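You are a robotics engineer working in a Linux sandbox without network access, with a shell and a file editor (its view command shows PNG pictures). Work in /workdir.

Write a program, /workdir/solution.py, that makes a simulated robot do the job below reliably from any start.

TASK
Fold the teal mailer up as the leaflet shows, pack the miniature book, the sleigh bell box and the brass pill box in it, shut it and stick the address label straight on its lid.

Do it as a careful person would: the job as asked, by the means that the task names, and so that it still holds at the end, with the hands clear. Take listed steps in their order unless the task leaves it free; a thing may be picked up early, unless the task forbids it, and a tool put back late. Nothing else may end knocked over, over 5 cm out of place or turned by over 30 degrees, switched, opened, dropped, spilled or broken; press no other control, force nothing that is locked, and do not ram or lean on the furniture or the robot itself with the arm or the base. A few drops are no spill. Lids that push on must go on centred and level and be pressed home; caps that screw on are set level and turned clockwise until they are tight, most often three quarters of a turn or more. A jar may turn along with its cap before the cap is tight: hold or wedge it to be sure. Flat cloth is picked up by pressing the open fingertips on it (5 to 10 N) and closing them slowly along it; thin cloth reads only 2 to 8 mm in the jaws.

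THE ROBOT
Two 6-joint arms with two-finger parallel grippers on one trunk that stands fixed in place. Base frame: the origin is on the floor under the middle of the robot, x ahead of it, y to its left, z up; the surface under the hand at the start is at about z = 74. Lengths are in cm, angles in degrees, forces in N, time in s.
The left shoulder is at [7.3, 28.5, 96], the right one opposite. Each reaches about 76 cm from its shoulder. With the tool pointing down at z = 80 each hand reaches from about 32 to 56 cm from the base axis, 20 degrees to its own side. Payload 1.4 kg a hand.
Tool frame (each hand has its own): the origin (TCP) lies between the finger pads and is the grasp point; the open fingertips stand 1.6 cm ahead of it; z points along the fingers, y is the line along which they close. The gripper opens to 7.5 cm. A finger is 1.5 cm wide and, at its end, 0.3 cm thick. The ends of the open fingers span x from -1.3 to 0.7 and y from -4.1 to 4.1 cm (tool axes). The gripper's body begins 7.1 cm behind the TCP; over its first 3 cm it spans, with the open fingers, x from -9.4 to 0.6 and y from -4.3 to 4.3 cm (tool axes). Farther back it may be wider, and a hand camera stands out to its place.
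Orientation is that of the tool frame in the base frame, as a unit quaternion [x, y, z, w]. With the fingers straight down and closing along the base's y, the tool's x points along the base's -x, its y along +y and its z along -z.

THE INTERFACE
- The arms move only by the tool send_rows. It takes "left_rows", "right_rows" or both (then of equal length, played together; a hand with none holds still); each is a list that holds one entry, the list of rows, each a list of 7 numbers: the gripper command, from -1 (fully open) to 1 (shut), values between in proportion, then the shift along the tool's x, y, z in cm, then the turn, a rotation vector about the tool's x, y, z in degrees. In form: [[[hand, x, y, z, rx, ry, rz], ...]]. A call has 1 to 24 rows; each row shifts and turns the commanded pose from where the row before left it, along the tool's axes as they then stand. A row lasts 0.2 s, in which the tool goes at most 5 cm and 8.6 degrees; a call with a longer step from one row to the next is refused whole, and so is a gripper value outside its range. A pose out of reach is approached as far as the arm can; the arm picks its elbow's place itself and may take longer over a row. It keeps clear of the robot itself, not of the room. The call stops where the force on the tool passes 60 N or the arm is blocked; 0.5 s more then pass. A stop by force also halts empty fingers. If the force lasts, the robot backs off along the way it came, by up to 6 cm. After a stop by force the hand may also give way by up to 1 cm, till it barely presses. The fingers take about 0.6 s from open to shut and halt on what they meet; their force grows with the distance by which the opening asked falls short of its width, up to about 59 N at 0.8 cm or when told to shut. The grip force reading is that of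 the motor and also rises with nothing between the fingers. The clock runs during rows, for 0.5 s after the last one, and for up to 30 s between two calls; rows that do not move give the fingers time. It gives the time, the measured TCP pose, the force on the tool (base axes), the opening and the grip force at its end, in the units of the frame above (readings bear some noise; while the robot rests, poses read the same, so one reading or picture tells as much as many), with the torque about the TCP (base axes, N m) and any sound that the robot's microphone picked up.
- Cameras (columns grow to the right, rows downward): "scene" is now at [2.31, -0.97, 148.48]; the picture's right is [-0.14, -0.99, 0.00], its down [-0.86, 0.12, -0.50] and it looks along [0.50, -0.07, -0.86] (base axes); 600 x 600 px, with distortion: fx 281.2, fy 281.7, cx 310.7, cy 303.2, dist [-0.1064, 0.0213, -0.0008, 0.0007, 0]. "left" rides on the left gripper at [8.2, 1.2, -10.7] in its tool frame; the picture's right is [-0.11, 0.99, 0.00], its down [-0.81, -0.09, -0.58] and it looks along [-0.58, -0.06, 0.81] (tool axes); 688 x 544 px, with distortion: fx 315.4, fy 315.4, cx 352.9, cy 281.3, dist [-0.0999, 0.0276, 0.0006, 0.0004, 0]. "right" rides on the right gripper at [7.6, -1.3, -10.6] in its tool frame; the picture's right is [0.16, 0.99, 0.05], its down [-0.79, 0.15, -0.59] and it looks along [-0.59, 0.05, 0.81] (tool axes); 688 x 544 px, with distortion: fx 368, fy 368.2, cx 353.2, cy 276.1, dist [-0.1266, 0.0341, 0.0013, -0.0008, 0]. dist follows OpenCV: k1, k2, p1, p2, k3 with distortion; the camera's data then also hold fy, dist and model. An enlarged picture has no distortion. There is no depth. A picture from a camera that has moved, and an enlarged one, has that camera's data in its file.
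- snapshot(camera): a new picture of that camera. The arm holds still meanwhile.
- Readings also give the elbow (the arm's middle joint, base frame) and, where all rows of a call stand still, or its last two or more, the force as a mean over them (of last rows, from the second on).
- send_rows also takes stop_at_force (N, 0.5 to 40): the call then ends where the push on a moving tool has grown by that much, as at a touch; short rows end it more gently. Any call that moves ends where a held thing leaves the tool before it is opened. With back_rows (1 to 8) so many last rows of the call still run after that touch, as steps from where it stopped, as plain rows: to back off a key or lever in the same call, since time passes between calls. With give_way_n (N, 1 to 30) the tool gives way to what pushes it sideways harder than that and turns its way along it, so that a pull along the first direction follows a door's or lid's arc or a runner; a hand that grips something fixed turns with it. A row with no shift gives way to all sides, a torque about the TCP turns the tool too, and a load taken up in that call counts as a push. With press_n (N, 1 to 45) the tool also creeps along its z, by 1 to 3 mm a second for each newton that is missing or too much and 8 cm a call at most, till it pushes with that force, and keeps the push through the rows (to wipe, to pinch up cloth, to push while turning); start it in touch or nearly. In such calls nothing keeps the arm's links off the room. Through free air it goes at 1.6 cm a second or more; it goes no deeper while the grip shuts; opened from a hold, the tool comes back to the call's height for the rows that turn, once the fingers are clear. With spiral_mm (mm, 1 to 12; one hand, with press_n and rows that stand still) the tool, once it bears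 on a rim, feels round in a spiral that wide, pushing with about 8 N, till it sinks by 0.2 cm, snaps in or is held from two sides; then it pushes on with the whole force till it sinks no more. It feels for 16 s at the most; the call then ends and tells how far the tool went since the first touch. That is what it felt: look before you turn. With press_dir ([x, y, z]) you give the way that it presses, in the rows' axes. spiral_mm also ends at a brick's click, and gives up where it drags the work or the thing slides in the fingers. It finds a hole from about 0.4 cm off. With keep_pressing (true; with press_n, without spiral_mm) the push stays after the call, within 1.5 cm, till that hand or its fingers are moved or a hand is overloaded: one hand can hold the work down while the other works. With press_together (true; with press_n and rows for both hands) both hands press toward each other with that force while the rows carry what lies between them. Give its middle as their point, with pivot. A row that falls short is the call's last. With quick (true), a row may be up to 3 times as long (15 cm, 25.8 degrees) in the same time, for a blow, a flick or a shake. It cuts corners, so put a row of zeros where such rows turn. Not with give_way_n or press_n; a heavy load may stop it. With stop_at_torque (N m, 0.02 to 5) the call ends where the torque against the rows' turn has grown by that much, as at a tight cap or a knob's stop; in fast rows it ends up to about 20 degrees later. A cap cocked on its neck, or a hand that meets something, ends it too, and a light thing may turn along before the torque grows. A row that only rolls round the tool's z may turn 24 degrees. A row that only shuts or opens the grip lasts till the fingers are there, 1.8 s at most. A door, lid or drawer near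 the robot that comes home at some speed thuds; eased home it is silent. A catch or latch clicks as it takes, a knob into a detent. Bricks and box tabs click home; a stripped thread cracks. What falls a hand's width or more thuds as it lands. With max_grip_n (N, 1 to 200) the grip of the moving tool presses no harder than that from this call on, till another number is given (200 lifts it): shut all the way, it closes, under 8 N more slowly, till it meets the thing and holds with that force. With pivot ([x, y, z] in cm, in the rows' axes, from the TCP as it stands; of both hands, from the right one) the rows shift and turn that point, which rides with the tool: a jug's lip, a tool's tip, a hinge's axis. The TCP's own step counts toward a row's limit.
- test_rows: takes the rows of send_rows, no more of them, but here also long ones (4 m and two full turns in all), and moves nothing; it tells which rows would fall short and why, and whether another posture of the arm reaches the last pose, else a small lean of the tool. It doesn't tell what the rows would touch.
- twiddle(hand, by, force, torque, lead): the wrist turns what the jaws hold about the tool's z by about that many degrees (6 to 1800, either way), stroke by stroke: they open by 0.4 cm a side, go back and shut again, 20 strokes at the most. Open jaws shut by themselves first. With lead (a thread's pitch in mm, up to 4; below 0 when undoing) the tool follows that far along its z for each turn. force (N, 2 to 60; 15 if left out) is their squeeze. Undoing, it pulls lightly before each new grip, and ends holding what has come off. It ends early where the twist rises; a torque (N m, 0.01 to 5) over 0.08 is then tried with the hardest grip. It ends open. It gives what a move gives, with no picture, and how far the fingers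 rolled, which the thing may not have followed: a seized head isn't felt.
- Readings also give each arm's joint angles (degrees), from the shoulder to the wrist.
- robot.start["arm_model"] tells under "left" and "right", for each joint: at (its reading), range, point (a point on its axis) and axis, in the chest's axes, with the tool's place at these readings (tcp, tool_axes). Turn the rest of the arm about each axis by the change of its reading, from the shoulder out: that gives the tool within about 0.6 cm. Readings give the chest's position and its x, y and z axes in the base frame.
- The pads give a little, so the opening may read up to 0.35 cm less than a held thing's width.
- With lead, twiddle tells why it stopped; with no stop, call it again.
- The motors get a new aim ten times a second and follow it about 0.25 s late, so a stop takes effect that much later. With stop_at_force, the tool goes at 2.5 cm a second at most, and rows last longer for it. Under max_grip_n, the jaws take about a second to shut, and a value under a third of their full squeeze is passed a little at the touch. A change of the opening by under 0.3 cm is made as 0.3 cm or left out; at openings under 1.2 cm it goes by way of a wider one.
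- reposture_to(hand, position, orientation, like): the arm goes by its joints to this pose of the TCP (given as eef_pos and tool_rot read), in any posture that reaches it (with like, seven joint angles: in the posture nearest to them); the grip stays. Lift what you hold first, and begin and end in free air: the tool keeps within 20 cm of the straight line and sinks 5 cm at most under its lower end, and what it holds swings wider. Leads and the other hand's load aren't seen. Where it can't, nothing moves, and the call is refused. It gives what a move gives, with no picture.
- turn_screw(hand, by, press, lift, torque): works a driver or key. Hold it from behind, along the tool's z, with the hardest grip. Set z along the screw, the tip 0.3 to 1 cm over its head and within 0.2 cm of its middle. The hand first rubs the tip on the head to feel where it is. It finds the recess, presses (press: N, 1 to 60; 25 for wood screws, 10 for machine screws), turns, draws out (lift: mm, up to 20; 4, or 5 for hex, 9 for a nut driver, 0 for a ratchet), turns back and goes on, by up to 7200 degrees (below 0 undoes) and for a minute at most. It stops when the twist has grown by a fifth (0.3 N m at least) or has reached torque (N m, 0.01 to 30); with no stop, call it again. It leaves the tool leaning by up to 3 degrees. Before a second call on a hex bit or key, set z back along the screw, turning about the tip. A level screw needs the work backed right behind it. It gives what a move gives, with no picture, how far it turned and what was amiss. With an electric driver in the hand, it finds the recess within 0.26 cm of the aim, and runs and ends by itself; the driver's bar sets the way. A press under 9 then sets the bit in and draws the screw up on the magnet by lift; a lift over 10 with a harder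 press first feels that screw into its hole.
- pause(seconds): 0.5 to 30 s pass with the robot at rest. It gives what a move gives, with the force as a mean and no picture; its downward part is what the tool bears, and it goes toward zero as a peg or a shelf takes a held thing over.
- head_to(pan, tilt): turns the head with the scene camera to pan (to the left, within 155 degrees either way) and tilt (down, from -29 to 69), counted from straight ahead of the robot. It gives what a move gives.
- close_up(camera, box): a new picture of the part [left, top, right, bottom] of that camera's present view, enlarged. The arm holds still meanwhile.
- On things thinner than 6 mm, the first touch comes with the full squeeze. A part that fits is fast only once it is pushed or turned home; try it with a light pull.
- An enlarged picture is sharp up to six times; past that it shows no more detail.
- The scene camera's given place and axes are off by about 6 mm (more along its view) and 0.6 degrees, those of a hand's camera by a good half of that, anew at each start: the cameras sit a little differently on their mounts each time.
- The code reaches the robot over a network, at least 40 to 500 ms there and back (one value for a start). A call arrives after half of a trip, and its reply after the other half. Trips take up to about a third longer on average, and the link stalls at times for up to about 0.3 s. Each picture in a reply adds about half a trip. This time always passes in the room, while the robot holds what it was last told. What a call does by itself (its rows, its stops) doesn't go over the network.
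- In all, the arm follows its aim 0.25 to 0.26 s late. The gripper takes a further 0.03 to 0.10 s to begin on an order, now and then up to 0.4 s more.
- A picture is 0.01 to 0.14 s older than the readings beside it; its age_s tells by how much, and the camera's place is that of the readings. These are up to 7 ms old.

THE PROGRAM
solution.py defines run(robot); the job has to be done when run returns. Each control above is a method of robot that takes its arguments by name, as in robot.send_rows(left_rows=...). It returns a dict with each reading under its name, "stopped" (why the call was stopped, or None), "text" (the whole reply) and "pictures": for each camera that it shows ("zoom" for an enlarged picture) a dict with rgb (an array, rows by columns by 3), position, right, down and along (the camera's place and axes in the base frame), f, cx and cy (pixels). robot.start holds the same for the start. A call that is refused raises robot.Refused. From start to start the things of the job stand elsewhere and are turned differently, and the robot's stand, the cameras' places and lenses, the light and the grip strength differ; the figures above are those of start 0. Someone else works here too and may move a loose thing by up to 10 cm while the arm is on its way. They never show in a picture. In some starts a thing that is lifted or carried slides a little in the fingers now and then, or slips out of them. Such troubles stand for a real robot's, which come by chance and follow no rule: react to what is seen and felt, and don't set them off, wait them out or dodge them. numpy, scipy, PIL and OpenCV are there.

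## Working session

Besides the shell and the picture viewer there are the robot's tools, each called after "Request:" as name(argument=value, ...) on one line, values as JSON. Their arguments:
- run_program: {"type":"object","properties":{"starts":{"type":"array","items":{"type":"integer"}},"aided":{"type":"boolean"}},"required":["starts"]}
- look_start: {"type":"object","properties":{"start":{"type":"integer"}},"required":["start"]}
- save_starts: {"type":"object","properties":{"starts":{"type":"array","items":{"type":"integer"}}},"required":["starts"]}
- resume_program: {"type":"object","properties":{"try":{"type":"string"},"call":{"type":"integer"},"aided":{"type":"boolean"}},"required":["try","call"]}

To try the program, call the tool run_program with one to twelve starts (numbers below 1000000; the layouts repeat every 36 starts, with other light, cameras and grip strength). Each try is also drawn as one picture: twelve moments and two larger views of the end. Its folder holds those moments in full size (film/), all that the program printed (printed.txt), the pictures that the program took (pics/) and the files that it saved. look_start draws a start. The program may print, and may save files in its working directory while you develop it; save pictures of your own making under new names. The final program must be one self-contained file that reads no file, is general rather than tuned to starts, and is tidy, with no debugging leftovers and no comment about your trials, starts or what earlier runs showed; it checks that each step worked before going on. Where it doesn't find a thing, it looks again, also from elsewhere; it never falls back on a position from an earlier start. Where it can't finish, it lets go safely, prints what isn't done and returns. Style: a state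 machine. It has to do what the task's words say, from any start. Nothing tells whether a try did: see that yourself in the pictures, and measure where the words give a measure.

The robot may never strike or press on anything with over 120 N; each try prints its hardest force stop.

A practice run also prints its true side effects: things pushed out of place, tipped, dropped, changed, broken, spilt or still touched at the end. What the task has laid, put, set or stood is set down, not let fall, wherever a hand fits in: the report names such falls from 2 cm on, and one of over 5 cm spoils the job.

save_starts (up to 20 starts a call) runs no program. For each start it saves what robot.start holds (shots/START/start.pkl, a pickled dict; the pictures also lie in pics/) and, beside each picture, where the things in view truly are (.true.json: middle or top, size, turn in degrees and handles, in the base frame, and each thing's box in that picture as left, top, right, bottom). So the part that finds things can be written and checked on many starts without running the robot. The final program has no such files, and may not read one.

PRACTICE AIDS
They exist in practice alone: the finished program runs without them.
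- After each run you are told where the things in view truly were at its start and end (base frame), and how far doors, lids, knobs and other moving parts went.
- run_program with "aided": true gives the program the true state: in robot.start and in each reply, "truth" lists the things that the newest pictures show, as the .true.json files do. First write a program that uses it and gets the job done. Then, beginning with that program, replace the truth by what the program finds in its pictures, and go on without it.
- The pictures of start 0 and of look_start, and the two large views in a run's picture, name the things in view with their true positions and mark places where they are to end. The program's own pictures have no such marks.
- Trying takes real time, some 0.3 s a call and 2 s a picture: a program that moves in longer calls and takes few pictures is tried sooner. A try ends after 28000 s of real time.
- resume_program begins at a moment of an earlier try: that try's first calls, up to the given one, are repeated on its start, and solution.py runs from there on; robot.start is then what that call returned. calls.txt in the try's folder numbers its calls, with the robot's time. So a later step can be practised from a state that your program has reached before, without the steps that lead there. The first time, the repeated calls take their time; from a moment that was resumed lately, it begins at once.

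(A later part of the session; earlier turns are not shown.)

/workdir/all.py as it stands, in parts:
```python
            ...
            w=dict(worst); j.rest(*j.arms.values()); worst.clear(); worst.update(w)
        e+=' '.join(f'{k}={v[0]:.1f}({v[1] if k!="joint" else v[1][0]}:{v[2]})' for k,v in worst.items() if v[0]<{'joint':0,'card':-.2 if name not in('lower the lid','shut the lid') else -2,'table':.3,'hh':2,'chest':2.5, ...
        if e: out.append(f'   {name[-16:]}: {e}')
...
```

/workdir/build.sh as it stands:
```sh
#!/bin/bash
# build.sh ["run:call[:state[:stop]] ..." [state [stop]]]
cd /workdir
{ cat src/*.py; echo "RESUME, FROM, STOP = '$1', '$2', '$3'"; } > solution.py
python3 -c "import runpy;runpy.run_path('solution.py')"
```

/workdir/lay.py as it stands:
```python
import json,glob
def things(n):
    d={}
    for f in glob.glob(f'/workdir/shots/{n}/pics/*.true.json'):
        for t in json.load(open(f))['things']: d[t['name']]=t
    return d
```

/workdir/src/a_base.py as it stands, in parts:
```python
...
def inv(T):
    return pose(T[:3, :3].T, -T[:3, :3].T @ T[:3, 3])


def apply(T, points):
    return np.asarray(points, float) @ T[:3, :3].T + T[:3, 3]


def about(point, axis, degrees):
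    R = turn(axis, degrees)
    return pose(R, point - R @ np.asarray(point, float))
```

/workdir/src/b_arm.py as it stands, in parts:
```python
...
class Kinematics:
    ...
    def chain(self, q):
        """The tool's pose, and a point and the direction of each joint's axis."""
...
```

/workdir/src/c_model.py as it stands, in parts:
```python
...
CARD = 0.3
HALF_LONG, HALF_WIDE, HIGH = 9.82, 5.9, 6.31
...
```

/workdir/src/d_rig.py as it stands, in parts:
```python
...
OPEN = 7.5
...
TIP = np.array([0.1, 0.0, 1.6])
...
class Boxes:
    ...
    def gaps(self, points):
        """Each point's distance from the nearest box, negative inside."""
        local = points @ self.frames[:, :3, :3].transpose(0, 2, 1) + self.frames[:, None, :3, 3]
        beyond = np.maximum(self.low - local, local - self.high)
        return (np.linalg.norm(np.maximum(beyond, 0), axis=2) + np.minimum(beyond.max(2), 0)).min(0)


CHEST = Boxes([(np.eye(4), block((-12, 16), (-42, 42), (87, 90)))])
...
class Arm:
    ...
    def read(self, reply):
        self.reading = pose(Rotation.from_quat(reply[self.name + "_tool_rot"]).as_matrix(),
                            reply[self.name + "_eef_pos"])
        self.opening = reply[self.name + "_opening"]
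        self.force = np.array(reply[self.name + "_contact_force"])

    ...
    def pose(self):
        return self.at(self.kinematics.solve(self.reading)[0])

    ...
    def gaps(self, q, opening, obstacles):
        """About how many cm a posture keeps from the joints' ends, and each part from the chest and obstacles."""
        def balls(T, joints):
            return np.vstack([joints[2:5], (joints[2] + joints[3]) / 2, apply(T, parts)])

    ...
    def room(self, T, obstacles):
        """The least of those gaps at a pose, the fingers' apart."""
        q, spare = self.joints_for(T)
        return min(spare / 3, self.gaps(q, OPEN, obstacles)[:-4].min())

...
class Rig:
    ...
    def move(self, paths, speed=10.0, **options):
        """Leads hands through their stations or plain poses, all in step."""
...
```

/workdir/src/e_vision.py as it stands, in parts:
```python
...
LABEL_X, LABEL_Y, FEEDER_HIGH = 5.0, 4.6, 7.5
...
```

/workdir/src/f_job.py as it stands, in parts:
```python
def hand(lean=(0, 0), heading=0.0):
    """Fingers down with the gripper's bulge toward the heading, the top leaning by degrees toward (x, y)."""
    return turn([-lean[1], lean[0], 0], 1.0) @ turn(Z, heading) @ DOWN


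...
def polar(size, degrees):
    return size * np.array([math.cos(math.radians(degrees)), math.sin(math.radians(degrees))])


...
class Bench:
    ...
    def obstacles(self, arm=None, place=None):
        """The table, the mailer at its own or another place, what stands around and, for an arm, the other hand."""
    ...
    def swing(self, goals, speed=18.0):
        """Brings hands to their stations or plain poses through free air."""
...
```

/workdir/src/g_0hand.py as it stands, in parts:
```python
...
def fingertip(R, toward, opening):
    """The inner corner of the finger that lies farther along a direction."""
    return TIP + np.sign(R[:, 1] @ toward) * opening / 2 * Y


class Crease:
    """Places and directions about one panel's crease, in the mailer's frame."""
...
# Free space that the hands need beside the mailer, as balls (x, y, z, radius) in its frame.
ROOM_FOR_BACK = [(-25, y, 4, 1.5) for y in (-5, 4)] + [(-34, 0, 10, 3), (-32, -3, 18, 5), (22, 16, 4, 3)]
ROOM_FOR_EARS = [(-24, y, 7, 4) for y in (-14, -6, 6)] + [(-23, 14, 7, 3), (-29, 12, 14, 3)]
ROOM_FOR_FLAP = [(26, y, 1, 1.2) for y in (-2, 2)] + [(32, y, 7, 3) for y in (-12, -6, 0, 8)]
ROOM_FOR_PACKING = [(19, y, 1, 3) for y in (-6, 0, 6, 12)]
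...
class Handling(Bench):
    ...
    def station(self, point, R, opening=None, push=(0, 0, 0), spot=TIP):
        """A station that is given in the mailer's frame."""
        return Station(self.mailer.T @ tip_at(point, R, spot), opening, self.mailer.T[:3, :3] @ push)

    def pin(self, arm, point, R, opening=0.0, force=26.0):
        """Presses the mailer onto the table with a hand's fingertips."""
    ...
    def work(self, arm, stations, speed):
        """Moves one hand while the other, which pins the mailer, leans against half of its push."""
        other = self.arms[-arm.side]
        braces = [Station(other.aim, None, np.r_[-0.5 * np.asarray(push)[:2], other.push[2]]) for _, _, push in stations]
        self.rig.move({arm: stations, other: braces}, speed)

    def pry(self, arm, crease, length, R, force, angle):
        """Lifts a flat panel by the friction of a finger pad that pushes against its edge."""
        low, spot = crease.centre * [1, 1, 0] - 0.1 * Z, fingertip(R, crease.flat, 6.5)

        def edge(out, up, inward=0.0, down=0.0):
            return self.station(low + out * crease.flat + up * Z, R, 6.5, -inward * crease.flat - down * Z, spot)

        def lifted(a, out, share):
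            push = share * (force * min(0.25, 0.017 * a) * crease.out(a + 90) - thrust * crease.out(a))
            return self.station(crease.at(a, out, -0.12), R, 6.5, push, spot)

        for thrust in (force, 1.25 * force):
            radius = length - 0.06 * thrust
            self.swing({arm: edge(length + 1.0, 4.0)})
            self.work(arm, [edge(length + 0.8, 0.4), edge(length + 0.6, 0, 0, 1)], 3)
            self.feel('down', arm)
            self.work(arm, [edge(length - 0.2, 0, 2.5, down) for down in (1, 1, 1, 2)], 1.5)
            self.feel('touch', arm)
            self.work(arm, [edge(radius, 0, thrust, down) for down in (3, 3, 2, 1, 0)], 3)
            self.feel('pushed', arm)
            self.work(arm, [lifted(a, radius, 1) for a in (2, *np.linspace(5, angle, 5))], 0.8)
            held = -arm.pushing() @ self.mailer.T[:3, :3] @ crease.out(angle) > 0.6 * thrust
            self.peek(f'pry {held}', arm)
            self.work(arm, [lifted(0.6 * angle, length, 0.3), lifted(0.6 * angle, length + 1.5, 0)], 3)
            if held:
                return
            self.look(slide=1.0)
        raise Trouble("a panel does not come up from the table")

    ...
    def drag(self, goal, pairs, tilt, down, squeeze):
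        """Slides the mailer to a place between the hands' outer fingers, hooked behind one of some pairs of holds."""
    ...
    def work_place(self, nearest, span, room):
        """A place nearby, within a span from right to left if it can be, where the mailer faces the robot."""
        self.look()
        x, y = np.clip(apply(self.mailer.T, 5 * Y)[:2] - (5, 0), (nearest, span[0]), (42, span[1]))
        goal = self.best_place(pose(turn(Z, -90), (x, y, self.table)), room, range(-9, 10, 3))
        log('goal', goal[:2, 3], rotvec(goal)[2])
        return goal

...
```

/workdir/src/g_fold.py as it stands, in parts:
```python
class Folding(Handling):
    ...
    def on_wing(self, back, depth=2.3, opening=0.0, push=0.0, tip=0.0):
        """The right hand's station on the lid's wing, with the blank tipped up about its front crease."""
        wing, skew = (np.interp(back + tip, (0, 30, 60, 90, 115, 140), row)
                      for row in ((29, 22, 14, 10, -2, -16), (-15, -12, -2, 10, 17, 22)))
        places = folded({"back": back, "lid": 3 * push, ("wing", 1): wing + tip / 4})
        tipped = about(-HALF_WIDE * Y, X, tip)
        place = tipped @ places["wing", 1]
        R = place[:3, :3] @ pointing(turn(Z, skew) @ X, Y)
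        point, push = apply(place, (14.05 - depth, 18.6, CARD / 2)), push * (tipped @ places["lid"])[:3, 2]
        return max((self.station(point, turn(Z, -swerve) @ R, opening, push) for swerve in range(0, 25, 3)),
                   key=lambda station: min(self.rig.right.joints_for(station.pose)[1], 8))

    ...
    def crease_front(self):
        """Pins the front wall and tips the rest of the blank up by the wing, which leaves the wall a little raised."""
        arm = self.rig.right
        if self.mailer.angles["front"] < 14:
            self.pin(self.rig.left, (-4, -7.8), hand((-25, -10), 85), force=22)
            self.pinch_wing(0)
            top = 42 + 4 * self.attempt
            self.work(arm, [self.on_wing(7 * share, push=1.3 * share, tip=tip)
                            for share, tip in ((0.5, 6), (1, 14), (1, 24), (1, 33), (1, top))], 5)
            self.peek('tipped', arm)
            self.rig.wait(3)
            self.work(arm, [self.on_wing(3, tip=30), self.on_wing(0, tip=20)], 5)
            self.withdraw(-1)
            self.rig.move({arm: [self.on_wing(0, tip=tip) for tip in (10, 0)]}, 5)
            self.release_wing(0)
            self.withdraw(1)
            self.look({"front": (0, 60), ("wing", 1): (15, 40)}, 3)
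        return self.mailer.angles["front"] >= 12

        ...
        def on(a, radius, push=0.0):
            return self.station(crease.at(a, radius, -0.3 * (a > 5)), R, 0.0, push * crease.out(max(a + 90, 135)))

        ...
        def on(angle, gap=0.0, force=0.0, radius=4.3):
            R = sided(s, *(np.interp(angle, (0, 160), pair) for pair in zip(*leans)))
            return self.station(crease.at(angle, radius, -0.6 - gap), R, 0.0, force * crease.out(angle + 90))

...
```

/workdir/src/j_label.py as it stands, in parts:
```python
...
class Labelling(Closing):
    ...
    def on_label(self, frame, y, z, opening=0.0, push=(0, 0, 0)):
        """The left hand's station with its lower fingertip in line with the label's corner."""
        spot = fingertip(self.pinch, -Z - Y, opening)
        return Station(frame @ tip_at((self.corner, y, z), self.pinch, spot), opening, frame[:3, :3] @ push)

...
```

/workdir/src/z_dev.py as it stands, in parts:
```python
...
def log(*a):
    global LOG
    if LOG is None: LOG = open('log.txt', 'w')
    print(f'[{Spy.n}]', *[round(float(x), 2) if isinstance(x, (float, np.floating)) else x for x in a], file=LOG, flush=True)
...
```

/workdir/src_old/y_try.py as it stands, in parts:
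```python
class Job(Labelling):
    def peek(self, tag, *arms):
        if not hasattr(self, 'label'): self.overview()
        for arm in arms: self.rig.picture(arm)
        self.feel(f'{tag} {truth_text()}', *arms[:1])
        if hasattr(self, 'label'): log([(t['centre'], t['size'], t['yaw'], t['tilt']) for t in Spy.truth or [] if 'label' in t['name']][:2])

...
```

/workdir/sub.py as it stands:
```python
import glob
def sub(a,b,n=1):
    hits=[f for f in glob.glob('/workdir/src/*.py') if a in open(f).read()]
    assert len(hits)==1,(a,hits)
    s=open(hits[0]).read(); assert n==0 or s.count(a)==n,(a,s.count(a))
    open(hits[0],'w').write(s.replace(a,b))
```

```bash
cd /workdir && python3 - <<'EOF'
from sub import sub
sub('''        nearest = np.min([obstacles.gaps(true), CHEST.gaps(true), CHEST.gaps(balls(*self.kinematics.chain(q)[:2]))], 0)
''','''        chest = np.minimum(CHEST.gaps(true), CHEST.gaps(balls(*self.kinematics.chain(q)[:2]))) - 1.5
        nearest = np.minimum(obstacles.gaps(true), chest)
''')
sub('''            self.swing({arm: on(25, 9.0)})
            self.work(arm, [on(15, 8.5), on(1, 7.2), on(1, 6.3)], 4)''','''            self.swing({arm: on(27, 8.1)})
            self.work(arm, [on(15, 7.5), on(1, 7.1), on(1, 6.3)], 4)''')
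sub('''            stations = [self.on_label(self.label, -6, -1), self.on_label(self.label, -4, 9),
''','''            stations = [self.on_label(self.label, -5, 1, OPEN), self.on_label(self.label, -2, 8),
                        self.on_label(self.peeled(30), -2, 1),
''')
sub("(1, -1), (50, 62, 75, 88), (0, -15, 15, -30, 30))","(1, -1), (50, 60, 70, 77), (0, -15, 15, -30, 30))")
sub('''            return room - 0.15 * k - 0.02 * bend - 0.03 * abs(skew)''','''            return room - 0.15 * k - 0.02 * bend - 0.02 * abs(skew)''')
sub('''            room = min(2.5, *(arm.room(station.pose, obstacles) for station in stations))
            return room - 0.15 * k''','''            room = min(2.0, *(arm.room(station.pose, obstacles) for station in stations))
            return room - 0.15 * k''')
sub('''    def plan_pinch(self, places):''','''    def peeled(self, angle):
        """The frame of the label's pinched side once it is bent up by an angle."""
        side = np.sign(self.corner)
        return self.label @ about(side * LABEL_X / 3 * X, -side * Y, angle)

    def plan_pinch(self, places):''')
sub('''        self.swing({arm: at(-6, 3, 4.0)})
        self.rig.move({arm: [at(-5, -1.8, 4.0), at(-3.2, -1.8, 4.0), at(-2.4, 0.3, 4.0)]}, 4)
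        self.rig.move({arm: [at(-1.9, 0.4, 1.5), *[at(-1.8, 0.35, 0, 1.5 * self.pinch[:, 2])] * 5]}, 2, max_grip_n=200)
        self.nip = y, z = apply(inv(label) @ arm.pose(), TIP)[1:]
        log('nip', y, z, arm.opening)
        side = np.sign(self.corner)
        for angle, force in ((6, 2), (12, 3), (18, 4), (24, 5), (30, 6), (30, 8)):
            peeled = label @ about(side * LABEL_X / 3 * X, -side * Y, angle)
            self.rig.move({arm: [self.on_label(peeled, y, z, 0, force * Z)] * 2}, 2)
''','''        self.scoop_label()
        self.nip = y, z = apply(inv(label) @ arm.pose(), TIP)[1:]
        log('nip', y, z, arm.opening)
        for angle, force in ((6, 2), (12, 3), (18, 4), (24, 5), (30, 6), (30, 8)):
            self.rig.move({arm: [self.on_label(self.peeled(angle), y, z, 0, force * Z)] * 2}, 2)
''')
sub("self.rig.move({arm: [self.on_label(peeled, y - 1, z + 3), at(y - 2, 9)]}, 5)","self.rig.move({arm: [self.on_label(self.peeled(angle), y, z + 3), at(y - 0.5, 9)]}, 5)")
sub('''    def peel_label(self):
''','''    def scoop_label(self):
        """Bends the label's overhanging strip up with the lower finger and shuts the fingers on it."""
        arm, at = self.rig.left, partial(self.on_label, self.label)
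        sine, cosine = np.abs(self.pinch[1:, 1])
        depth, hinge = min(1.5, OPEN * cosine - 0.6), np.array([-LABEL_Y / 3, 0])
        under = [hinge + polar(2 * LABEL_Y / 3, 180 - angle) + (depth * cosine / sine + 0.45, -depth) for angle in (0, 15, 25, 36)]
        nip = hinge + 0.46 * np.array([-cosine, sine])
        self.swing({arm: at(-5.2, 2.5, OPEN)})
        self.rig.move({arm: [at(y, z, OPEN) for y, z in [(-5.2, -depth), *under]]}, 3)
        self.peek('scooped', arm)
        self.rig.move({arm: [*[at(*nip + (-0.1, 0.05), 1.5)] * 3, *[at(*nip, 0, 1.5 * self.pinch[:, 2])] * 5]}, 2, max_grip_n=200)

    def peel_label(self):
''')
sub('''        self.drag(place, 7.5 * X, HIGH + CARD, 5)
''','''        self.drag(place, [[(s * (HALF_LONG + CARD / 2), 0, 5.7, 90 - 90 * s) for s in (-1, 1)]], tilt=25, down=0, squeeze=5)
''')
sub("goal, slack = self.work_place(39, ","goal, slack = self.work_place(39.5, ")
sub("(nearest, span[0]), (42, span[1]))","(nearest, span[0]), (43, span[1]))")
sub("product(range(-1, 4), range(-20, 23), yaws)","product(range(0, 4), range(-20, 23), yaws)")
sub("if front else ((42, 5, 93), (50, -33, 53))","if front else ((35, 5, 93), (50, -33, 53))")
EOF
./build.sh && (python3 all.py "range(0,18)" > /tmp/a1.txt 2>&1 & python3 all.py "range(18,36)" > /tmp/a2.txt 2>&1; wait) ; cat /tmp/a1.txt /tmp/a2.txt | cut -c1-200
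```

```text
0 (43,-3,-90) (43,-3,-90) (43,-3,-90) (43,-3,-90) (43,-8,-90) (43,-8,-90) (43,-8,-90) (43,-8,-90)
    right side over: card=-0.7(Rcarr/Wr:1162)
   e left side over: card=-0.5(Lcarr/Wl:1162)
   shut the lid: hh=1.2(body/carr:1800)
1 (40,-9,-90) (40,-7,-90) (40,-7,-90) (40,-3,-90) (40,-10,-90) (40,-4,-90) (40,-4,-90) (40,-4,-90)
   the left ears in: fix=-1.2(lbody/carton:1395)
    right side over: card=-0.7(Rcarr/Wr:1162)
   e left side over: card=-0.5(Lcarr/Wl:1162)
   shut the lid: hh=1.2(body/carr:1800)
2 (40,-2,-90) (40,-2,-90) (40,-5,-90) (40,-3,-90) (40,-10,-90) (40,-4,-90) (40,-4,-90) (42,6,-90)
    right side over: card=-0.7(Rcarr/Wr:1162)
   e left side over: card=-0.5(Lcarr/Wl:1162)
   shut the lid: hh=1.2(body/carr:1800)
3 (39,-6,-85) (40,-5,-90) (40,-5,-90) (40,-2,-90) (40,-6,-90) (40,-6,-90) (40,-6,-90) (40,-6,-90)
   e the front wall: chest=1.4(Lcam:1126)
   e the front wall: chest=2.3(Rbody:1353)
   se the back wall: fix=-0.3(rcam/tray:1368)
    right side over: card=-0.7(Rcarr/Wr:1162)
   e left side over: card=-0.5(Lcarr/Wl:1162)
   shut the lid: hh=1.2(body/carr:1800)
4 (43,2,-90) (43,2,-90) (43,-0,-87) (43,4,-90) (43,-7,-90) (43,-1,-87) (43,-9,-90) (42,6,-103)
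   the left ears in: fix=-0.6(lbody/carton:1396)
    right side over: card=-0.7(Rcarr/Wr:1162)
   e left side over: card=-0.5(Lcarr/Wl:1162)
   shut the lid: hh=1.2(body/carr:1800)
5 (42,-1,-90) (42,-1,-90) (42,-1,-90) (42,-1,-90) (42,-1,-90) (42,-1,-90) (42,-1,-90) (42,-1,-90)
    right side over: card=-0.7(Rcarr/Wr:1162)
   e left side over: card=-0.5(Lcarr/Wl:1162)
   shut the lid: hh=1.2(body/carr:1800)
6 (42,4,-93) (42,4,-93) (42,4,-93) (41,8,-90) (41,2,-90) (41,2,-90) (41,2,-90) (41,2,-90)
   se the back wall: fix=-0.3(rcam/tray:1368)
    right side over: card=-0.7(Rcarr/Wr:1162)
   e left side over: card=-0.5(Lcarr/Wl:1162)
   shut the lid: hh=1.2(body/carr:1800)
7 (40,-2,-90) (40,-2,-90) (40,-2,-90) (40,-2,-90) (40,-5,-90) (40,-5,-90) (40,-5,-90) (42,6,-116)
    right side over: card=-0.7(Rcarr/Wr:1162)
   e left side over: card=-0.5(Lcarr/Wl:1162)
   shut the lid: hh=1.2(body/carr:1800)
8 (40,-5,-90) (40,-5,-90) (40,-5,-90) (40,-3,-90) (40,-5,-90) (40,-5,-90) (40,-5,-90) (40,-5,-90)
    right side over: card=-0.7(Rcarr/Wr:1162)
   e left side over: card=-0.5(Lcarr/Wl:1162)
   shut the lid: hh=1.2(body/carr:1800)
9 (40,12,-90) (40,12,-90) (40,12,-90) (40,12,-90) (40,3,-90) (40,11,-90) (40,5,-90) (40,5,-90)
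    right side over: card=-0.7(Rcarr/Wr:1162)
   e left side over: card=-0.5(Lcarr/Wl:1162)
   shut the lid: hh=1.2(body/carr:1800)
10 (40,-7,-90) (40,-7,-90) (40,-10,-90) (40,-6,-90) (40,-17,-90) (40,-7,-90) (40,-7,-90) (40,-7,-90)
    right side over: card=-0.7(Rcarr/Wr:1162)
   e left side over: card=-0.5(Lcarr/Wl:1162)
   shut the lid: hh=1.2(body/carr:1800)
11 (40,5,-90) (40,5,-90) (40,5,-90) (40,5,-90) (40,3,-90) (40,3,-90) (40,3,-90) (42,6,-103)
    the blank ready: chest=2.3(Lcam:1234)
    right side over: card=-0.7(Rcarr/Wr:1162)
   e left side over: card=-0.5(Lcarr/Wl:1162)
   shut the lid: hh=1.2(body/carr:1800)
12 (43,-3,-90) (43,-3,-90) (43,-8,-90) (43,-3,-90) (43,-14,-90) (43,-7,-90) (43,-7,-90) (43,-7,-90)
    right side over: card=-0.7(Rcarr/Wr:1162)
   e left side over: card=-0.5(Lcarr/Wl:1162)
   shut the lid: hh=1.2(body/carr:1800)
13 (40,5,-90) (40,5,-90) (40,5,-90) (40,5,-90) (40,3,-90) (40,3,-90) (40,3,-90) (40,3,-90)
    right side over: card=-0.7(Rcarr/Wr:1162)
   e left side over: card=-0.5(Lcarr/Wl:1162)
   shut the lid: hh=1.2(body/carr:1800)
14 (40,5,-90) (40,5,-90) (40,5,-90) (40,5,-90) (40,3,-90) (40,3,-90) (40,3,-90) (42,6,-103)
    right side over: card=-0.7(Rcarr/Wr:1162)
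   e left side over: card=-0.5(Lcarr/Wl:1162)
   shut the lid: hh=1.2(body/carr:1800)
15 (43,-7,-90) (43,-4,-90) (43,-4,-90) (43,-4,-90) (43,-6,-90) (43,-4,-90) (43,-4,-90) (43,-4,-90)
    right side over: card=-0.7(Rcarr/Wr:1162)
   e left side over: card=-0.5(Lcarr/Wl:1162)
   shut the lid: hh=1.2(body/carr:1800)
16 (40,-6,-93) (40,-6,-93) (40,-11,-90) (40,-4,-90) (40,-18,-90) (40,-7,-90) (40,-7,-90) (42,6,-90)
    the blank ready: chest=2.5(Rcam:1234)
    right side over: card=-0.7(Rcarr/Wr:1162)
   e left side over: card=-0.5(Lcarr/Wl:1162)
   shut the lid: hh=1.2(body/carr:1800)
17 (43,6,-90) (43,6,-90) (43,6,-90) (43,6,-90) (43,-1,-90) (43,-1,-90) (43,-1,-90) (42,6,-103)
    right side over: card=-0.7(Rcarr/Wr:1162)
   e left side over: card=-0.5(Lcarr/Wl:1162)
   shut the lid: hh=1.2(body/carr:1800)
18 (43,7,-87) (43,9,-90) (43,9,-90) (43,9,-90) (43,3,-90) (43,7,-90) (43,5,-90) (42,6,-103)
   se the back wall: fix=-0.5(rcam/tray:1368)
    right side over: card=-0.7(Rcarr/Wr:1162)
   e left side over: card=-0.5(Lcarr/Wl:1162)
   shut the lid: hh=1.2(body/carr:1800)
19 (42,4,-87) (42,4,-87) (42,0,-90) (42,2,-90) (42,-8,-90) (42,-3,-90) (42,-3,-90) (42,6,-103)
    right side over: card=-0.7(Rcarr/Wr:1162)
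   e left side over: card=-0.5(Lcarr/Wl:1162)
   shut the lid: hh=1.2(body/carr:1800)
20 (44,-3,-93) (44,-3,-93) (44,-3,-93) (43,0,-90) (43,-7,-90) (43,-7,-90) (43,-7,-90) (42,6,-103)
   se the back wall: fix=-0.2(rcam/tray:1368)
   the left ears in: fix=-2.2(lbody/carton:1395)
    right side over: card=-0.7(Rcarr/Wr:1162)
   e left side over: card=-0.5(Lcarr/Wl:1162)
   shut the lid: hh=1.2(body/carr:1800)
21 (43,-2,-81) (43,-1,-90) (43,-1,-90) (44,1,-90) (43,-10,-90) (43,-3,-90) (43,-3,-90) (43,-3,-90)
   e the front wall: table=0.2(Rcam:1318)
   se the back wall: table=0.2(Rcam:1318)
    right side over: card=-0.7(Rcarr/Wr:1162)
   e left side over: card=-0.5(Lcarr/Wl:1162)
   shut the lid: hh=1.2(body/carr:1800)
22 (41,-3,-87) (41,-3,-87) (41,-3,-87) (41,-3,-87) (41,-3,-87) (41,-3,-87) (41,-3,-87) (42,6,-103)
    right side over: card=-0.7(Rcarr/Wr:1162)
   e left side over: card=-0.5(Lcarr/Wl:1162)
   shut the lid: hh=1.2(body/carr:1800)
23 (40,5,-90) (40,5,-90) (40,5,-90) (40,5,-90) (40,3,-90) (40,3,-90) (40,3,-90) (42,6,-103)
    right side over: card=-0.7(Rcarr/Wr:1162)
   e left side over: card=-0.5(Lcarr/Wl:1162)
   shut the lid: hh=1.2(body/carr:1800)
24 (40,1,-87) (40,1,-87) (40,1,-87) (40,5,-90) (40,2,-90) (40,2,-90) (40,2,-90) (40,2,-90)
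   se the back wall: fix=0.1(rcam/tray:1368)
    right side over: card=-0.7(Rcarr/Wr:1162)
   e left side over: card=-0.5(Lcarr/Wl:1162)
   shut the lid: hh=1.2(body/carr:1800)
25 (40,3,-90) (40,3,-90) (40,3,-90) (40,3,-90) (40,1,-90) (40,1,-90) (40,1,-90) (42,6,-116)
    right side over: card=-0.7(Rcarr/Wr:1162)
   e left side over: card=-0.5(Lcarr/Wl:1162)
   shut the lid: hh=1.2(body/carr:1800)
26 (40,-6,-90) (40,-6,-90) (40,-6,-90) (40,-3,-90) (40,-3,-90) (40,-3,-90) (40,-3,-90) (40,-3,-90)
    right side over: card=-0.7(Rcarr/Wr:1162)
   e left side over: card=-0.5(Lcarr/Wl:1162) fix=0.1(lcam/feeder:1427)
   shut the lid: hh=1.2(body/carr:1800)
27 (40,-15,-90) (40,-7,-90) (40,-9,-90) (40,-5,-90) (40,-14,-90) (40,-7,-90) (40,-7,-90) (40,-7,-90)
    right side over: card=-0.7(Rcarr/Wr:1162)
   e left side over: card=-0.5(Lcarr/Wl:1162) fix=-0.4(lbody/feeder:1427)
   shut the lid: hh=1.2(body/carr:1800)
28 (43,-3,-90) (43,-3,-90) (43,-3,-90) (43,-3,-90) (43,-6,-90) (43,-6,-90) (43,-6,-90) (43,-6,-90)
    right side over: card=-0.7(Rcarr/Wr:1162)
   e left side over: card=-0.5(Lcarr/Wl:1162)
   shut the lid: hh=1.2(body/carr:1800)
29 (42,-7,-90) (42,-7,-90) (42,-7,-90) (42,-3,-90) (42,-8,-90) (42,-4,-90) (42,-4,-90) (42,-4,-90)
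   se the back wall: fix=-0.7(rcam/tray:1368)
    right side over: card=-0.7(Rcarr/Wr:1162)
   e left side over: card=-0.5(Lcarr/Wl:1162)
   shut the lid: hh=1.2(body/carr:1800)
30 (43,13,-93) (43,13,-93) (43,12,-87) (43,16,-90) (43,3,-90) (43,10,-90) (43,5,-90) (42,6,-103)
   se the back wall: fix=-0.3(rcam/tray:1368)
    right side over: card=-0.7(Rcarr/Wr:1162)
   e left side over: card=-0.5(Lcarr/Wl:1162)
   shut the lid: hh=1.2(body/carr:1800)
31 (40,14,-90) (40,14,-90) (40,14,-90) (40,17,-90) (40,3,-90) (40,14,-90) (40,5,-90) (40,5,-90)
   se the back wall: fix=-0.6(rcam/tray:1368)
    right side over: card=-0.7(Rcarr/Wr:1162)
   e left side over: card=-0.5(Lcarr/Wl:1162)
   shut the lid: hh=1.2(body/carr:1800)
32 (40,-8,-90) (40,-7,-90) (40,-7,-90) (40,-3,-90) (40,-7,-90) (40,-7,-90) (40,-7,-90) (40,-7,-90)
    right side over: card=-0.7(Rcarr/Wr:1162)
   e left side over: card=-0.5(Lcarr/Wl:1162)
   shut the lid: hh=1.2(body/carr:1800)
33 (40,-4,-81) (40,-3,-90) (40,-3,-90) (40,-1,-90) (40,-8,-90) (40,-6,-90) (40,-6,-90) (40,-6,-90)
   e the front wall: chest=1.1(Lcam:1126)
    right side over: card=-0.7(Rcarr/Wr:1162)
   e left side over: card=-0.5(Lcarr/Wl:1162)
   shut the lid: hh=1.2(body/carr:1800)
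34 (40,-23,-87) (40,-11,-90) (40,-11,-90) (40,-11,-90) (40,-22,-90) (40,-7,-90) (40,-7,-90) (42,1,-103)
    the blank ready: chest=1.1(Lcam:1234)
   t the lid's wing: chest=1.2(Lupper:1156)
   e the front wall: X1316 r[-25 91 14 94 -59 -29] chest=2.3(Lcam:1126)
   e the front wall: chest=1.2(Lupper:1355)
   se the back wall: X1316 r[-25 91 14 94 -59 -29] 
    right side over: card=-0.7(Rcarr/Wr:1162)
   e left side over: card=-0.5(Lcarr/Wl:1162)
   shut the lid: hh=1.2(body/carr:1800)
35 (42,2,-99) (41,2,-90) (41,2,-90) (41,5,-90) (41,-3,-90) (41,0,-90) (41,0,-90) (42,6,-103)
   se the back wall: fix=-0.6(rcam/tray:1368)
    right side over: card=-0.7(Rcarr/Wr:1162)
   e left side over: card=-0.5(Lcarr/Wl:1162)
   shut the lid: hh=1.2(body/carr:1800)
```

```bash
cd /workdir && python3 - <<'EOF'
from sub import sub
sub("fingertip(R, crease.flat, 6.5)","fingertip(R, crease.flat, 5.5)")
sub("R, 6.5, -inward","R, 5.5, -inward"); sub("R, 6.5, push, spot)","R, 5.5, push, spot)")
sub("((29, 22, 14, 10, -2, -16)","((29, 27, 20, 10, -2, -16)")
sub("wing + tip / 4}","wing + tip / 10}")
sub("[(-23, 14, 7, 3), (-29, 12, 14, 3)]","[(-25, 15, 9, 4), (-29, 12, 14, 3)]")
sub("[(-34, 0, 10, 3), (-32, -3, 18, 5), (22, 16, 4, 3)]","[(-34, 0, 10.4, 2.8), (-32, -3, 18, 5), (23, 7, 4.5, 2.6)]")
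sub("[(32, y, 7, 3) for y in (-12, -6, 0, 8)]","[(32, y, 7, 3.7) for y in (-12, -6, 0, 8)]")
sub("self.pin(self.rig.left, (-4, -7.8), hand((-25, -10), 85), force=22)","self.pin(self.rig.left, (-3, -7.8), hand((-25, -10), 65), force=22)")
sub("room = min(2.0, *(arm.room(station.pose","room = min(1.6, *(arm.room(station.pose")
s=open('all.py').read()
s=s.replace("'hh':2,'chest':2.5","'hh':2 if name!='shut the lid' else 1,'chest':2.2")
open('all.py','w').write(s)
EOF
./build.sh && (python3 all.py "(1,3,4,20,27)" > /tmp/a1.txt 2>&1 & python3 all.py "(29,31,33,34,21)" > /tmp/a2.txt 2>&1; wait) ; cat /tmp/a1.txt /tmp/a2.txt | cut -c1-200
```

```text
1 (40,-7,-90) (40,-7,-90) (40,-14,-90) (40,-3,-90) (40,-10,-90) (40,-4,-90) (40,-4,-90) (40,-4,-90)
    right side over: card=-0.2(Rcarr/Wr:1162)
3 (40,-3,-90) (40,-3,-90) (40,-3,-90) (40,-3,-90) (40,-7,-90) (40,-7,-90) (40,-7,-90) (40,-7,-90)
   se the back wall: fix=0.3(lcam/feeder:1127)
    right side over: card=-0.2(Rcarr/Wr:1162)
4 (43,2,-90) (43,2,-90) (43,1,-81) (43,4,-90) (43,-8,-90) (43,-1,-87) (43,-9,-90) (42,6,-103)
    right side over: card=-0.2(Rcarr/Wr:1162)
20 (43,1,-90) (43,1,-90) (43,-4,-84) (43,0,-90) (43,-7,-90) (43,-5,-90) (43,-5,-90) (42,6,-103)
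   se the back wall: fix=0.3(lcam/feeder:1127)
    right side over: card=-0.2(Rcarr/Wr:1162)
27 (40,-8,-90) (40,-8,-90) (40,-8,-90) (40,-5,-90) (40,-15,-90) (40,-7,-90) (40,-7,-90) (40,-7,-90)
   se the back wall: fix=0.3(lcam/feeder:1127)
    right side over: card=-0.2(Rcarr/Wr:1162)
   e left side over: fix=0.3(lbody/feeder:1427)
29 (40,-0,-90) (40,-0,-90) (40,-0,-90) (40,-0,-90) (40,-7,-90) (40,-5,-90) (40,-5,-90) (40,-5,-90)
    right side over: card=-0.2(Rcarr/Wr:1162)
31 (40,16,-90) (40,14,-90) (40,14,-90) (40,17,-90) (40,3,-90) (40,14,-90) (40,5,-90) (40,5,-90)
    right side over: card=-0.2(Rcarr/Wr:1162)
33 (40,-3,-90) (40,-3,-90) (40,-3,-90) (40,-1,-90) (40,-9,-90) (40,-6,-90) (40,-6,-90) (40,-6,-90)
   se the back wall: fix=0.3(lcam/feeder:1127)
    right side over: card=-0.2(Rcarr/Wr:1162)
34 (40,-11,-90) (40,-11,-90) (40,-11,-90) (40,-11,-90) (40,-23,-90) (40,-7,-90) (40,-7,-90) (42,1,-103)
   se the back wall: fix=0.3(lcam/feeder:1127)
    right side over: card=-0.2(Rcarr/Wr:1162)
21 (43,-1,-90) (43,-1,-90) (43,-1,-90) (43,1,-90) (43,-11,-90) (43,-3,-90) (43,-3,-90) (43,-3,-90)
    right side over: card=-0.2(Rcarr/Wr:1162)
```

```bash
cd /workdir && python3 - <<'EOF'
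from sub import sub
sub('Crease(("top", s), {}, 0), 6.67','Crease(("top", s), {}, -0.4), 6.67')
EOF
./build.sh
```

```text
(no output)
```

Request:
run_program(starts=[6,30,34,20], aided=true)

```text
start 6: the program ran to its end; ended at 840 s after 495 calls; force stops 0; side effects: none; picture: runs/086_start6/film.png
truly, at the start (base frame, cm): teal mailer middle [43.9, 19.7, 73.3], turned 171.0 degrees; miniature book middle [31.1, -23.9, 74.6], turned 177.0 degrees; teal mailer inside top [43.8, 19.3, 73.4], turned 171.0 degrees; sleigh bell box middle [46.6, -26.5, 74.8], turned 81.0 degrees; brass pill box middle [38.7, -23.4, 74.7], turned -108.0 degrees; address label middle [37.2, 44.4, 80.6], turned -67.0 degrees; teal mailer right back ear middle [30.5, 12.8, 73.3], turned to 0.0 degrees (shut 90.0, open 0.0); teal mailer right outer wall middle [31.1, 21.8, 73.3], turned to -0.0 degrees (shut 90.0, open 0.0); teal mailer right wall top middle [27.6, 22.4, 73.3], turned to -0.0 degrees (shut 90.0, open 0.0); teal mailer right inner wall middle [24.3, 22.9, 73.3], turned to 0.0 degrees (shut 90.0, open 0.0); teal mailer right lid wing middle [30.1, 3.7, 73.3], turned to 0.0 degrees (shut 90.0, open 0.0); teal mailer back wall middle [42.4, 10.7, 73.3], turned to -0.0 degrees (shut 90.0, open 0.0); teal mailer right front ear middle [33.4, 30.4, 73.3], turned to -0.0 degrees (shut 90.0, open 0.0); order tray middle [38.2, -26.2, 73.8], turned -101.0 degrees; teal mailer lid middle [41.0, 2.0, 73.3], turned to -0.0 degrees (shut 90.0, open 0.0); teal mailer front wall middle [45.4, 28.6, 73.3], turned to 0.0 degrees (shut 90.0, open 0.0)
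truly, at the end (base frame, cm): teal mailer middle [35.4, 8.7, 73.3], turned -109.0 degrees; miniature book middle [31.1, -23.9, 74.6], turned 177.0 degrees; teal mailer inside top [35.8, 8.6, 73.5], turned -109.0 degrees; sleigh bell box middle [46.6, -26.5, 74.8], turned 81.0 degrees; brass pill box middle [38.7, -23.4, 74.7], turned -108.0 degrees; address label middle [37.2, 44.4, 80.6], turned -67.0 degrees; label feeder middle [40.6, 45.9, 76.9], turned -67.0 degrees; order tray middle [38.2, -26.2, 73.8], turned -101.0 degrees; teal mailer left inner wall middle [41.9, 27.6, 73.3], turned to -0.0 degrees (shut 90.0, open 0.0); teal mailer left front ear middle [30.9, 23.1, 73.3], turned to 0.0 degrees (shut 90.0, open 0.0); mailing carton right flap middle [61.1, 49.6, 82.5], turned to 5.0 degrees (shut -90.0, open 60.0); teal mailer left wall top middle [40.8, 24.3, 73.3], turned to 0.2 degrees (shut 90.0, open 0.0); mailing carton back flap middle [62.7, 39.1, 82.9], turned to 4.0 degrees (shut -90.0, open 60.0); teal mailer left outer wall middle [39.6, 21.0, 73.3], turned to -0.0 degrees (shut 90.0, open 0.0)
truly, parts that move: teal mailer right back ear turns from 90 (shut) to 0 (open) degrees: 0 at the start, 0 to 0.2 on the way, 0.2 at the end; teal mailer right outer wall turns from 90 (shut) to 0 (open) degrees: -0 at the start, -0 to -0 on the way, 0 at the end; teal mailer right wall top turns from 90 (shut) to 0 (open) degrees: -0 at the start, -0.1 to -0 on the way, -0 at the end; teal mailer right inner wall turns from 90 (shut) to 0 (open) degrees: 0 at the start, 0 to 0 on the way, -0 at the end; teal mailer right lid wing turns from 90 (shut) to 0 (open) degrees: 0 at the start, -0.1 to 0.5 on the way, 0.1 at the end; teal mailer back wall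 turns from 90 (shut) to 0 (open) degrees: -0 at the start, -0.1 to -0 on the way, -0 at the end; teal mailer right front ear turns from 90 (shut) to 0 (open) degrees: -0 at the start, -0 to -0 on the way, -0 at the end; teal mailer lid turns from 90 (shut) to 0 (open) degrees: -0 at the start, -0 to 0.1 on the way, 0 at the end
Not done: lay the blank ready

start 30: the program ran to its end; ended at 431 s after 230 calls; force stops 0; side effects: none; picture: runs/086_start30/film.png
truly, at the start (base frame, cm): teal mailer middle [46.1, 16.1, 74.9], turned -76.0 degrees; miniature book middle [51.2, -30.6, 76.2], turned -57.0 degrees; teal mailer inside top [46.4, 16.2, 75.1], turned -76.0 degrees; sleigh bell box middle [42.7, -18.9, 76.4], turned -75.0 degrees; brass pill box middle [46.9, -25.6, 76.2], turned 125.0 degrees; address label middle [32.1, 45.2, 82.3], turned -84.0 degrees; label feeder middle [35.8, 45.5, 78.5], turned -84.0 degrees; teal mailer right front ear middle [40.4, 2.1, 74.9], turned to -0.0 degrees (shut 90.0, open 0.0); order tray middle [46.4, -25.3, 75.4], turned 30.0 degrees; teal mailer left inner wall middle [41.2, 35.4, 74.9], turned to 0.0 degrees (shut 90.0, open 0.0); teal mailer right inner wall middle [50.9, -3.3, 74.9], turned to 0.0 degrees (shut 90.0, open 0.0); teal mailer left wall top middle [42.0, 32.0, 74.9], turned to 0.0 degrees (shut 90.0, open 0.0); teal mailer right wall top middle [50.1, 0.1, 74.9], turned to 0.0 degrees (shut 90.0, open 0.0); teal mailer left front ear middle [34.5, 25.6, 74.9], turned to -0.0 degrees (shut 90.0, open 0.0); teal mailer right outer wall middle [49.2, 3.5, 74.9], turned to -0.0 degrees (shut 90.0, open 0.0); teal mailer left outer wall middle [42.9, 28.7, 74.9], turned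 to -0.0 degrees (shut 90.0, open 0.0)
truly, at the end (base frame, cm): teal mailer middle [42.4, 10.7, 74.9], turned -84.0 degrees; miniature book middle [51.3, -31.3, 76.2], turned -58.0 degrees; teal mailer inside top [42.8, 10.7, 75.1], turned -84.0 degrees; sleigh bell box middle [43.1, -19.5, 76.4], turned -76.0 degrees; brass pill box middle [47.1, -26.3, 76.2], turned 124.0 degrees; address label middle [32.1, 45.2, 82.3], turned -84.0 degrees; label feeder middle [35.8, 45.5, 78.5], turned -84.0 degrees; teal mailer left inner wall middle [40.4, 30.5, 74.9], turned to -0.0 degrees (shut 90.0, open 0.0); mailing carton front flap middle [59.1, 50.0, 84.5], turned to 6.0 degrees (shut -90.0, open 60.0); teal mailer left wall top middle [40.7, 27.1, 74.9], turned to 0.0 degrees (shut 90.0, open 0.0); teal mailer left front ear middle [32.3, 21.9, 74.9], turned to 0.0 degrees (shut 90.0, open 0.0); order tray middle [46.7, -26.1, 75.4], turned 29.0 degrees; teal mailer left outer wall middle [41.1, 23.6, 74.9], turned to -0.0 degrees (shut 90.0, open 0.0); mailing carton right flap middle [63.6, 40.3, 84.1], turned to 5.0 degrees (shut -90.0, open 60.0); teal mailer left back ear middle [50.1, 23.6, 74.9], turned to 0.1 degrees (shut 90.0, open 0.0); mailing carton left flap middle [67.4, 56.9, 84.1], turned to 7.0 degrees (shut -90.0, open 60.0)
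truly, parts that move: teal mailer right front ear turns from 90 (shut) to 0 (open) degrees: -0 at the start, -0 to -0 on the way, 0 at the end; teal mailer left inner wall turns from 90 (shut) to 0 (open) degrees: 0 at the start, 0 to 0 on the way, -0 at the end; teal mailer right inner wall turns from 90 (shut) to 0 (open) degrees: 0 at the start, 0 to 0 on the way, -0 at the end; teal mailer left wall top turns from 90 (shut) to 0 (open) degrees: 0 at the start, 0 to 0 on the way, 0 at the end; teal mailer right wall top turns from 90 (shut) to 0 (open) degrees: 0 at the start, 0 to 0.1 on the way, 0 at the end; teal mailer left front ear turns from 90 (shut) to 0 (open) degrees: -0 at the start, -0 to -0 on the way, 0 at the end; teal mailer right outer wall turns from 90 (shut) to 0 (open) degrees: -0 at the start, -0 to -0 on the way, 0 at the end; teal mailer left outer wall turns from 90 (shut) to 0 (open) degrees: -0 at the start, -0 to -0 on the way, -0 at the end
Trouble trying to lift the lid's wing: a panel does not come up from the table
Trouble trying to lift the lid's wing: a panel does not come up from the table
Trouble trying to lift the lid's wing: a panel does not come up from the table
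Trouble trying to lift the lid's wing: a panel does not come up from the table
Not done: lift the lid's wing

start 34: the program ran to its end; ended at 1583 s after 687 calls; force stops 0; side effects: mailer back was changed; order box right side is still touched; order box right roll is still touched; order box right inner is still touched; picture: runs/086_start34/film.png
truly, at the start (base frame, cm): teal mailer middle [33.9, -9.7, 74.3], turned -120.0 degrees; miniature book middle [25.3, -53.0, 75.5], turned -149.0 degrees; teal mailer inside top [34.2, -9.9, 74.5], turned -120.0 degrees; sleigh bell box middle [36.9, -45.5, 75.8], turned 108.0 degrees; brass pill box middle [30.9, -48.1, 75.6], turned -131.0 degrees; address label middle [35.8, 23.8, 81.7], turned -127.0 degrees; teal mailer front wall middle [26.0, -5.2, 74.3], turned to 0.0 degrees (shut 90.0, open 0.0); teal mailer right inner wall middle [24.1, -27.0, 74.3], turned to 0.0 degrees (shut 90.0, open 0.0); teal mailer right wall top middle [25.8, -24.0, 74.3], turned to 0.0 degrees (shut 90.0, open 0.0); teal mailer left front ear middle [32.1, 5.3, 74.3], turned to -0.0 degrees (shut 90.0, open 0.0); teal mailer right outer wall middle [27.5, -21.0, 74.3], turned to -0.0 degrees (shut 90.0, open 0.0); teal mailer right back ear middle [35.7, -24.6, 74.3], turned to 0.0 degrees (shut 90.0, open 0.0); teal mailer left outer wall middle [40.3, 1.6, 74.3], turned to -0.0 degrees (shut 90.0, open 0.0); teal mailer right front ear middle [20.2, -15.8, 74.3], turned to -0.0 degrees (shut 90.0, open 0.0); teal mailer left wall top middle [42.0, 4.7, 74.3], turned to 0.0 degrees (shut 90.0, open 0.0); teal mailer right lid wing middle [44.1, -28.2, 74.3], turned to 0.0 degrees (shut 90.0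, open 0.0)
truly, at the end (base frame, cm): teal mailer middle [27.4, -40.5, 93.0], turned -91.0 degrees; miniature book middle [25.3, -53.0, 75.5], turned -149.0 degrees; teal mailer inside top [27.9, -40.5, 93.1], turned -91.0 degrees; brass pill box middle [30.9, -48.1, 75.6], turned -131.0 degrees; address label middle [35.7, 23.9, 81.7], turned -127.0 degrees; teal mailer right inner wall middle [28.5, -46.3, 101.1], turned to 123.1 degrees (shut 90.0, open 0.0); teal mailer right wall top middle [28.6, -48.8, 102.7], turned to -5.7 degrees (shut 90.0, open 0.0); teal mailer right outer wall middle [27.9, -49.3, 99.3], turned to 80.3 degrees (shut 90.0, open 0.0); teal mailer right front ear middle [24.4, -48.2, 99.9], turned to 87.8 degrees (shut 90.0, open 0.0); teal mailer front wall middle [21.9, -39.0, 97.0], turned to 83.3 degrees (shut 90.0, open 0.0); teal mailer right lid wing middle [37.0, -47.7, 106.3], turned to -1.8 degrees (shut 90.0, open 0.0); teal mailer back wall middle [34.2, -40.0, 94.8], turned to 83.3 degrees (shut 90.0, open 0.0); teal mailer lid middle [37.1, -37.3, 102.7], turned to -0.6 degrees (shut 90.0, open 0.0); teal mailer tuck flap middle [39.9, -34.8, 110.3], turned to -1.0 degrees (shut 90.0, open 0.0); teal mailer left back ear middle [32.0, -30.0, 92.0], turned to 72.6 degrees (shut 90.0, open 0.0); teal mailer left front ear middle [24.5, -29.2, 93.3], turned to 66.3 degrees (shut 90.0, open 0.0)
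truly, parts that move: teal mailer front wall turns from 90 (shut) to 0 (open) degrees: 0 at the start, 0 to 137.5 on the way, 83.3 at the end; teal mailer right inner wall turns from 90 (shut) to 0 (open) degrees: 0 at the start, -0.1 to 123.1 on the way, 123.1 at the end; teal mailer right wall top turns from 90 (shut) to 0 (open) degrees: 0 at the start, -5.7 to 61.7 on the way, -5.7 at the end; teal mailer left front ear turns from 90 (shut) to 0 (open) degrees: -0 at the start, -5.5 to 140.7 on the way, 66.3 at the end; teal mailer right outer wall turns from 90 (shut) to 0 (open) degrees: -0 at the start, -0 to 90.6 on the way, 80.3 at the end; teal mailer right back ear turns from 90 (shut) to 0 (open) degrees: 0 at the start, -2.1 to 166.2 on the way, 87.8 at the end; teal mailer left outer wall turns from 90 (shut) to 0 (open) degrees: -0 at the start, -1.3 to 2.6 on the way, 0.8 at the end; teal mailer right front ear turns from 90 (shut) to 0 (open) degrees: -0 at the start, -5.5 to 162.8 on the way, 87.8 at the end
Trouble trying to roll the right side over: the mailer is lost from sight
Trouble trying to make room for the right side: the mailer is lost from sight
Trouble trying to make room for the right side: the mailer is lost from sight
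Trouble trying to make room for the right side: the mailer is lost from sight
Trouble trying to make room for the right side: the mailer is lost from sight
Not done: make room for the right side

start 20: the program ran to its end; ended at 384 s after 189 calls; force stops 0; side effects: none; picture: runs/086_start20/film.png
truly, at the start (base frame, cm): teal mailer middle [45.1, -0.3, 74.3], turned -69.0 degrees; miniature book middle [41.9, -32.5, 75.7], turned -178.0 degrees; teal mailer inside top [45.5, -0.2, 74.5], turned -69.0 degrees; sleigh bell box middle [57.2, -36.9, 75.9], turned 88.0 degrees; brass pill box middle [49.4, -32.5, 75.6], turned 61.0 degrees; address label middle [35.0, 37.6, 81.7], turned -113.0 degrees; label feeder middle [38.4, 36.1, 77.9], turned -113.0 degrees; teal mailer left inner wall middle [38.2, 18.3, 74.3], turned to 0.0 degrees (shut 90.0, open 0.0); mailing carton front flap middle [57.8, 27.6, 83.9], turned to 6.0 degrees (shut -90.0, open 60.0); mailing carton left flap middle [61.1, 37.9, 83.5], turned to 7.0 degrees (shut -90.0, open 60.0); teal mailer left wall top middle [39.4, 15.1, 74.3], turned to 0.0 degrees (shut 90.0, open 0.0); teal mailer left outer wall middle [40.6, 11.8, 74.3], turned to -0.0 degrees (shut 90.0, open 0.0); order tray middle [49.2, -34.7, 74.8], turned -92.0 degrees; teal mailer left front ear middle [32.5, 7.9, 74.3], turned to -0.0 degrees (shut 90.0, open 0.0); teal mailer left back ear middle [49.2, 14.1, 74.3], turned to 0.0 degrees (shut 90.0, open 0.0); mailing carton middle [63.9, 29.8, 77.3], turned -71.0 degrees
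truly, at the end (base frame, cm): teal mailer middle [43.1, 2.1, 74.3], turned -89.0 degrees; miniature book middle [41.9, -32.5, 75.7], turned -178.0 degrees; teal mailer inside top [43.5, 2.1, 74.5], turned -89.0 degrees; sleigh bell box middle [57.2, -36.9, 75.9], turned 88.0 degrees; brass pill box middle [49.4, -32.5, 75.6], turned 61.0 degrees; address label middle [35.0, 37.6, 81.7], turned -113.0 degrees; label feeder middle [38.4, 36.1, 77.9], turned -113.0 degrees; order tray middle [49.2, -34.7, 74.8], turned -92.0 degrees; mailing carton left flap middle [61.1, 37.9, 83.5], turned to 7.0 degrees (shut -90.0, open 60.0); mailing carton front flap middle [57.8, 27.6, 83.9], turned to 6.0 degrees (shut -90.0, open 60.0); teal mailer left inner wall middle [42.7, 22.1, 74.3], turned to -0.0 degrees (shut 90.0, open 0.0); teal mailer left wall top middle [42.7, 18.6, 74.3], turned to -0.0 degrees (shut 90.0, open 0.0); teal mailer left front ear middle [33.9, 14.1, 74.3], turned to 0.0 degrees (shut 90.0, open 0.0); teal mailer right inner wall middle [43.5, -17.8, 74.3], turned to -0.0 degrees (shut 90.0, open 0.0); teal mailer left outer wall middle [42.8, 15.1, 74.3], turned to 0.0 degrees (shut 90.0, open 0.0)
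truly, parts that move: teal mailer left inner wall turns from 90 (shut) to 0 (open) degrees: 0 at the start, 0 to 0 on the way, -0 at the end; mailing carton front flap turns from -90 (shut) to 60 (open) degrees: 6 at the start, 6 to 6 on the way, 6 at the end; mailing carton left flap turns from -90 (shut) to 60 (open) degrees: 7 at the start, 7 to 7 on the way, 7 at the end; teal mailer left wall top turns from 90 (shut) to 0 (open) degrees: 0 at the start, 0 to 0 on the way, -0 at the end; teal mailer left outer wall turns from 90 (shut) to 0 (open) degrees: -0 at the start, -0 to -0 on the way, 0 at the end; teal mailer left front ear turns from 90 (shut) to 0 (open) degrees: -0 at the start, -0 to -0 on the way, 0 at the end; teal mailer left back ear turns from 90 (shut) to 0 (open) degrees: 0 at the start, 0 to 0.1 on the way, 0.1 at the end; teal mailer back wall turns from 90 (shut) to 0 (open) degrees: -0 at the start, -0 to -0 on the way, -0 at the end
Trouble trying to lift the lid's wing: a panel does not come up from the table
Not done: lift the lid's wing
```

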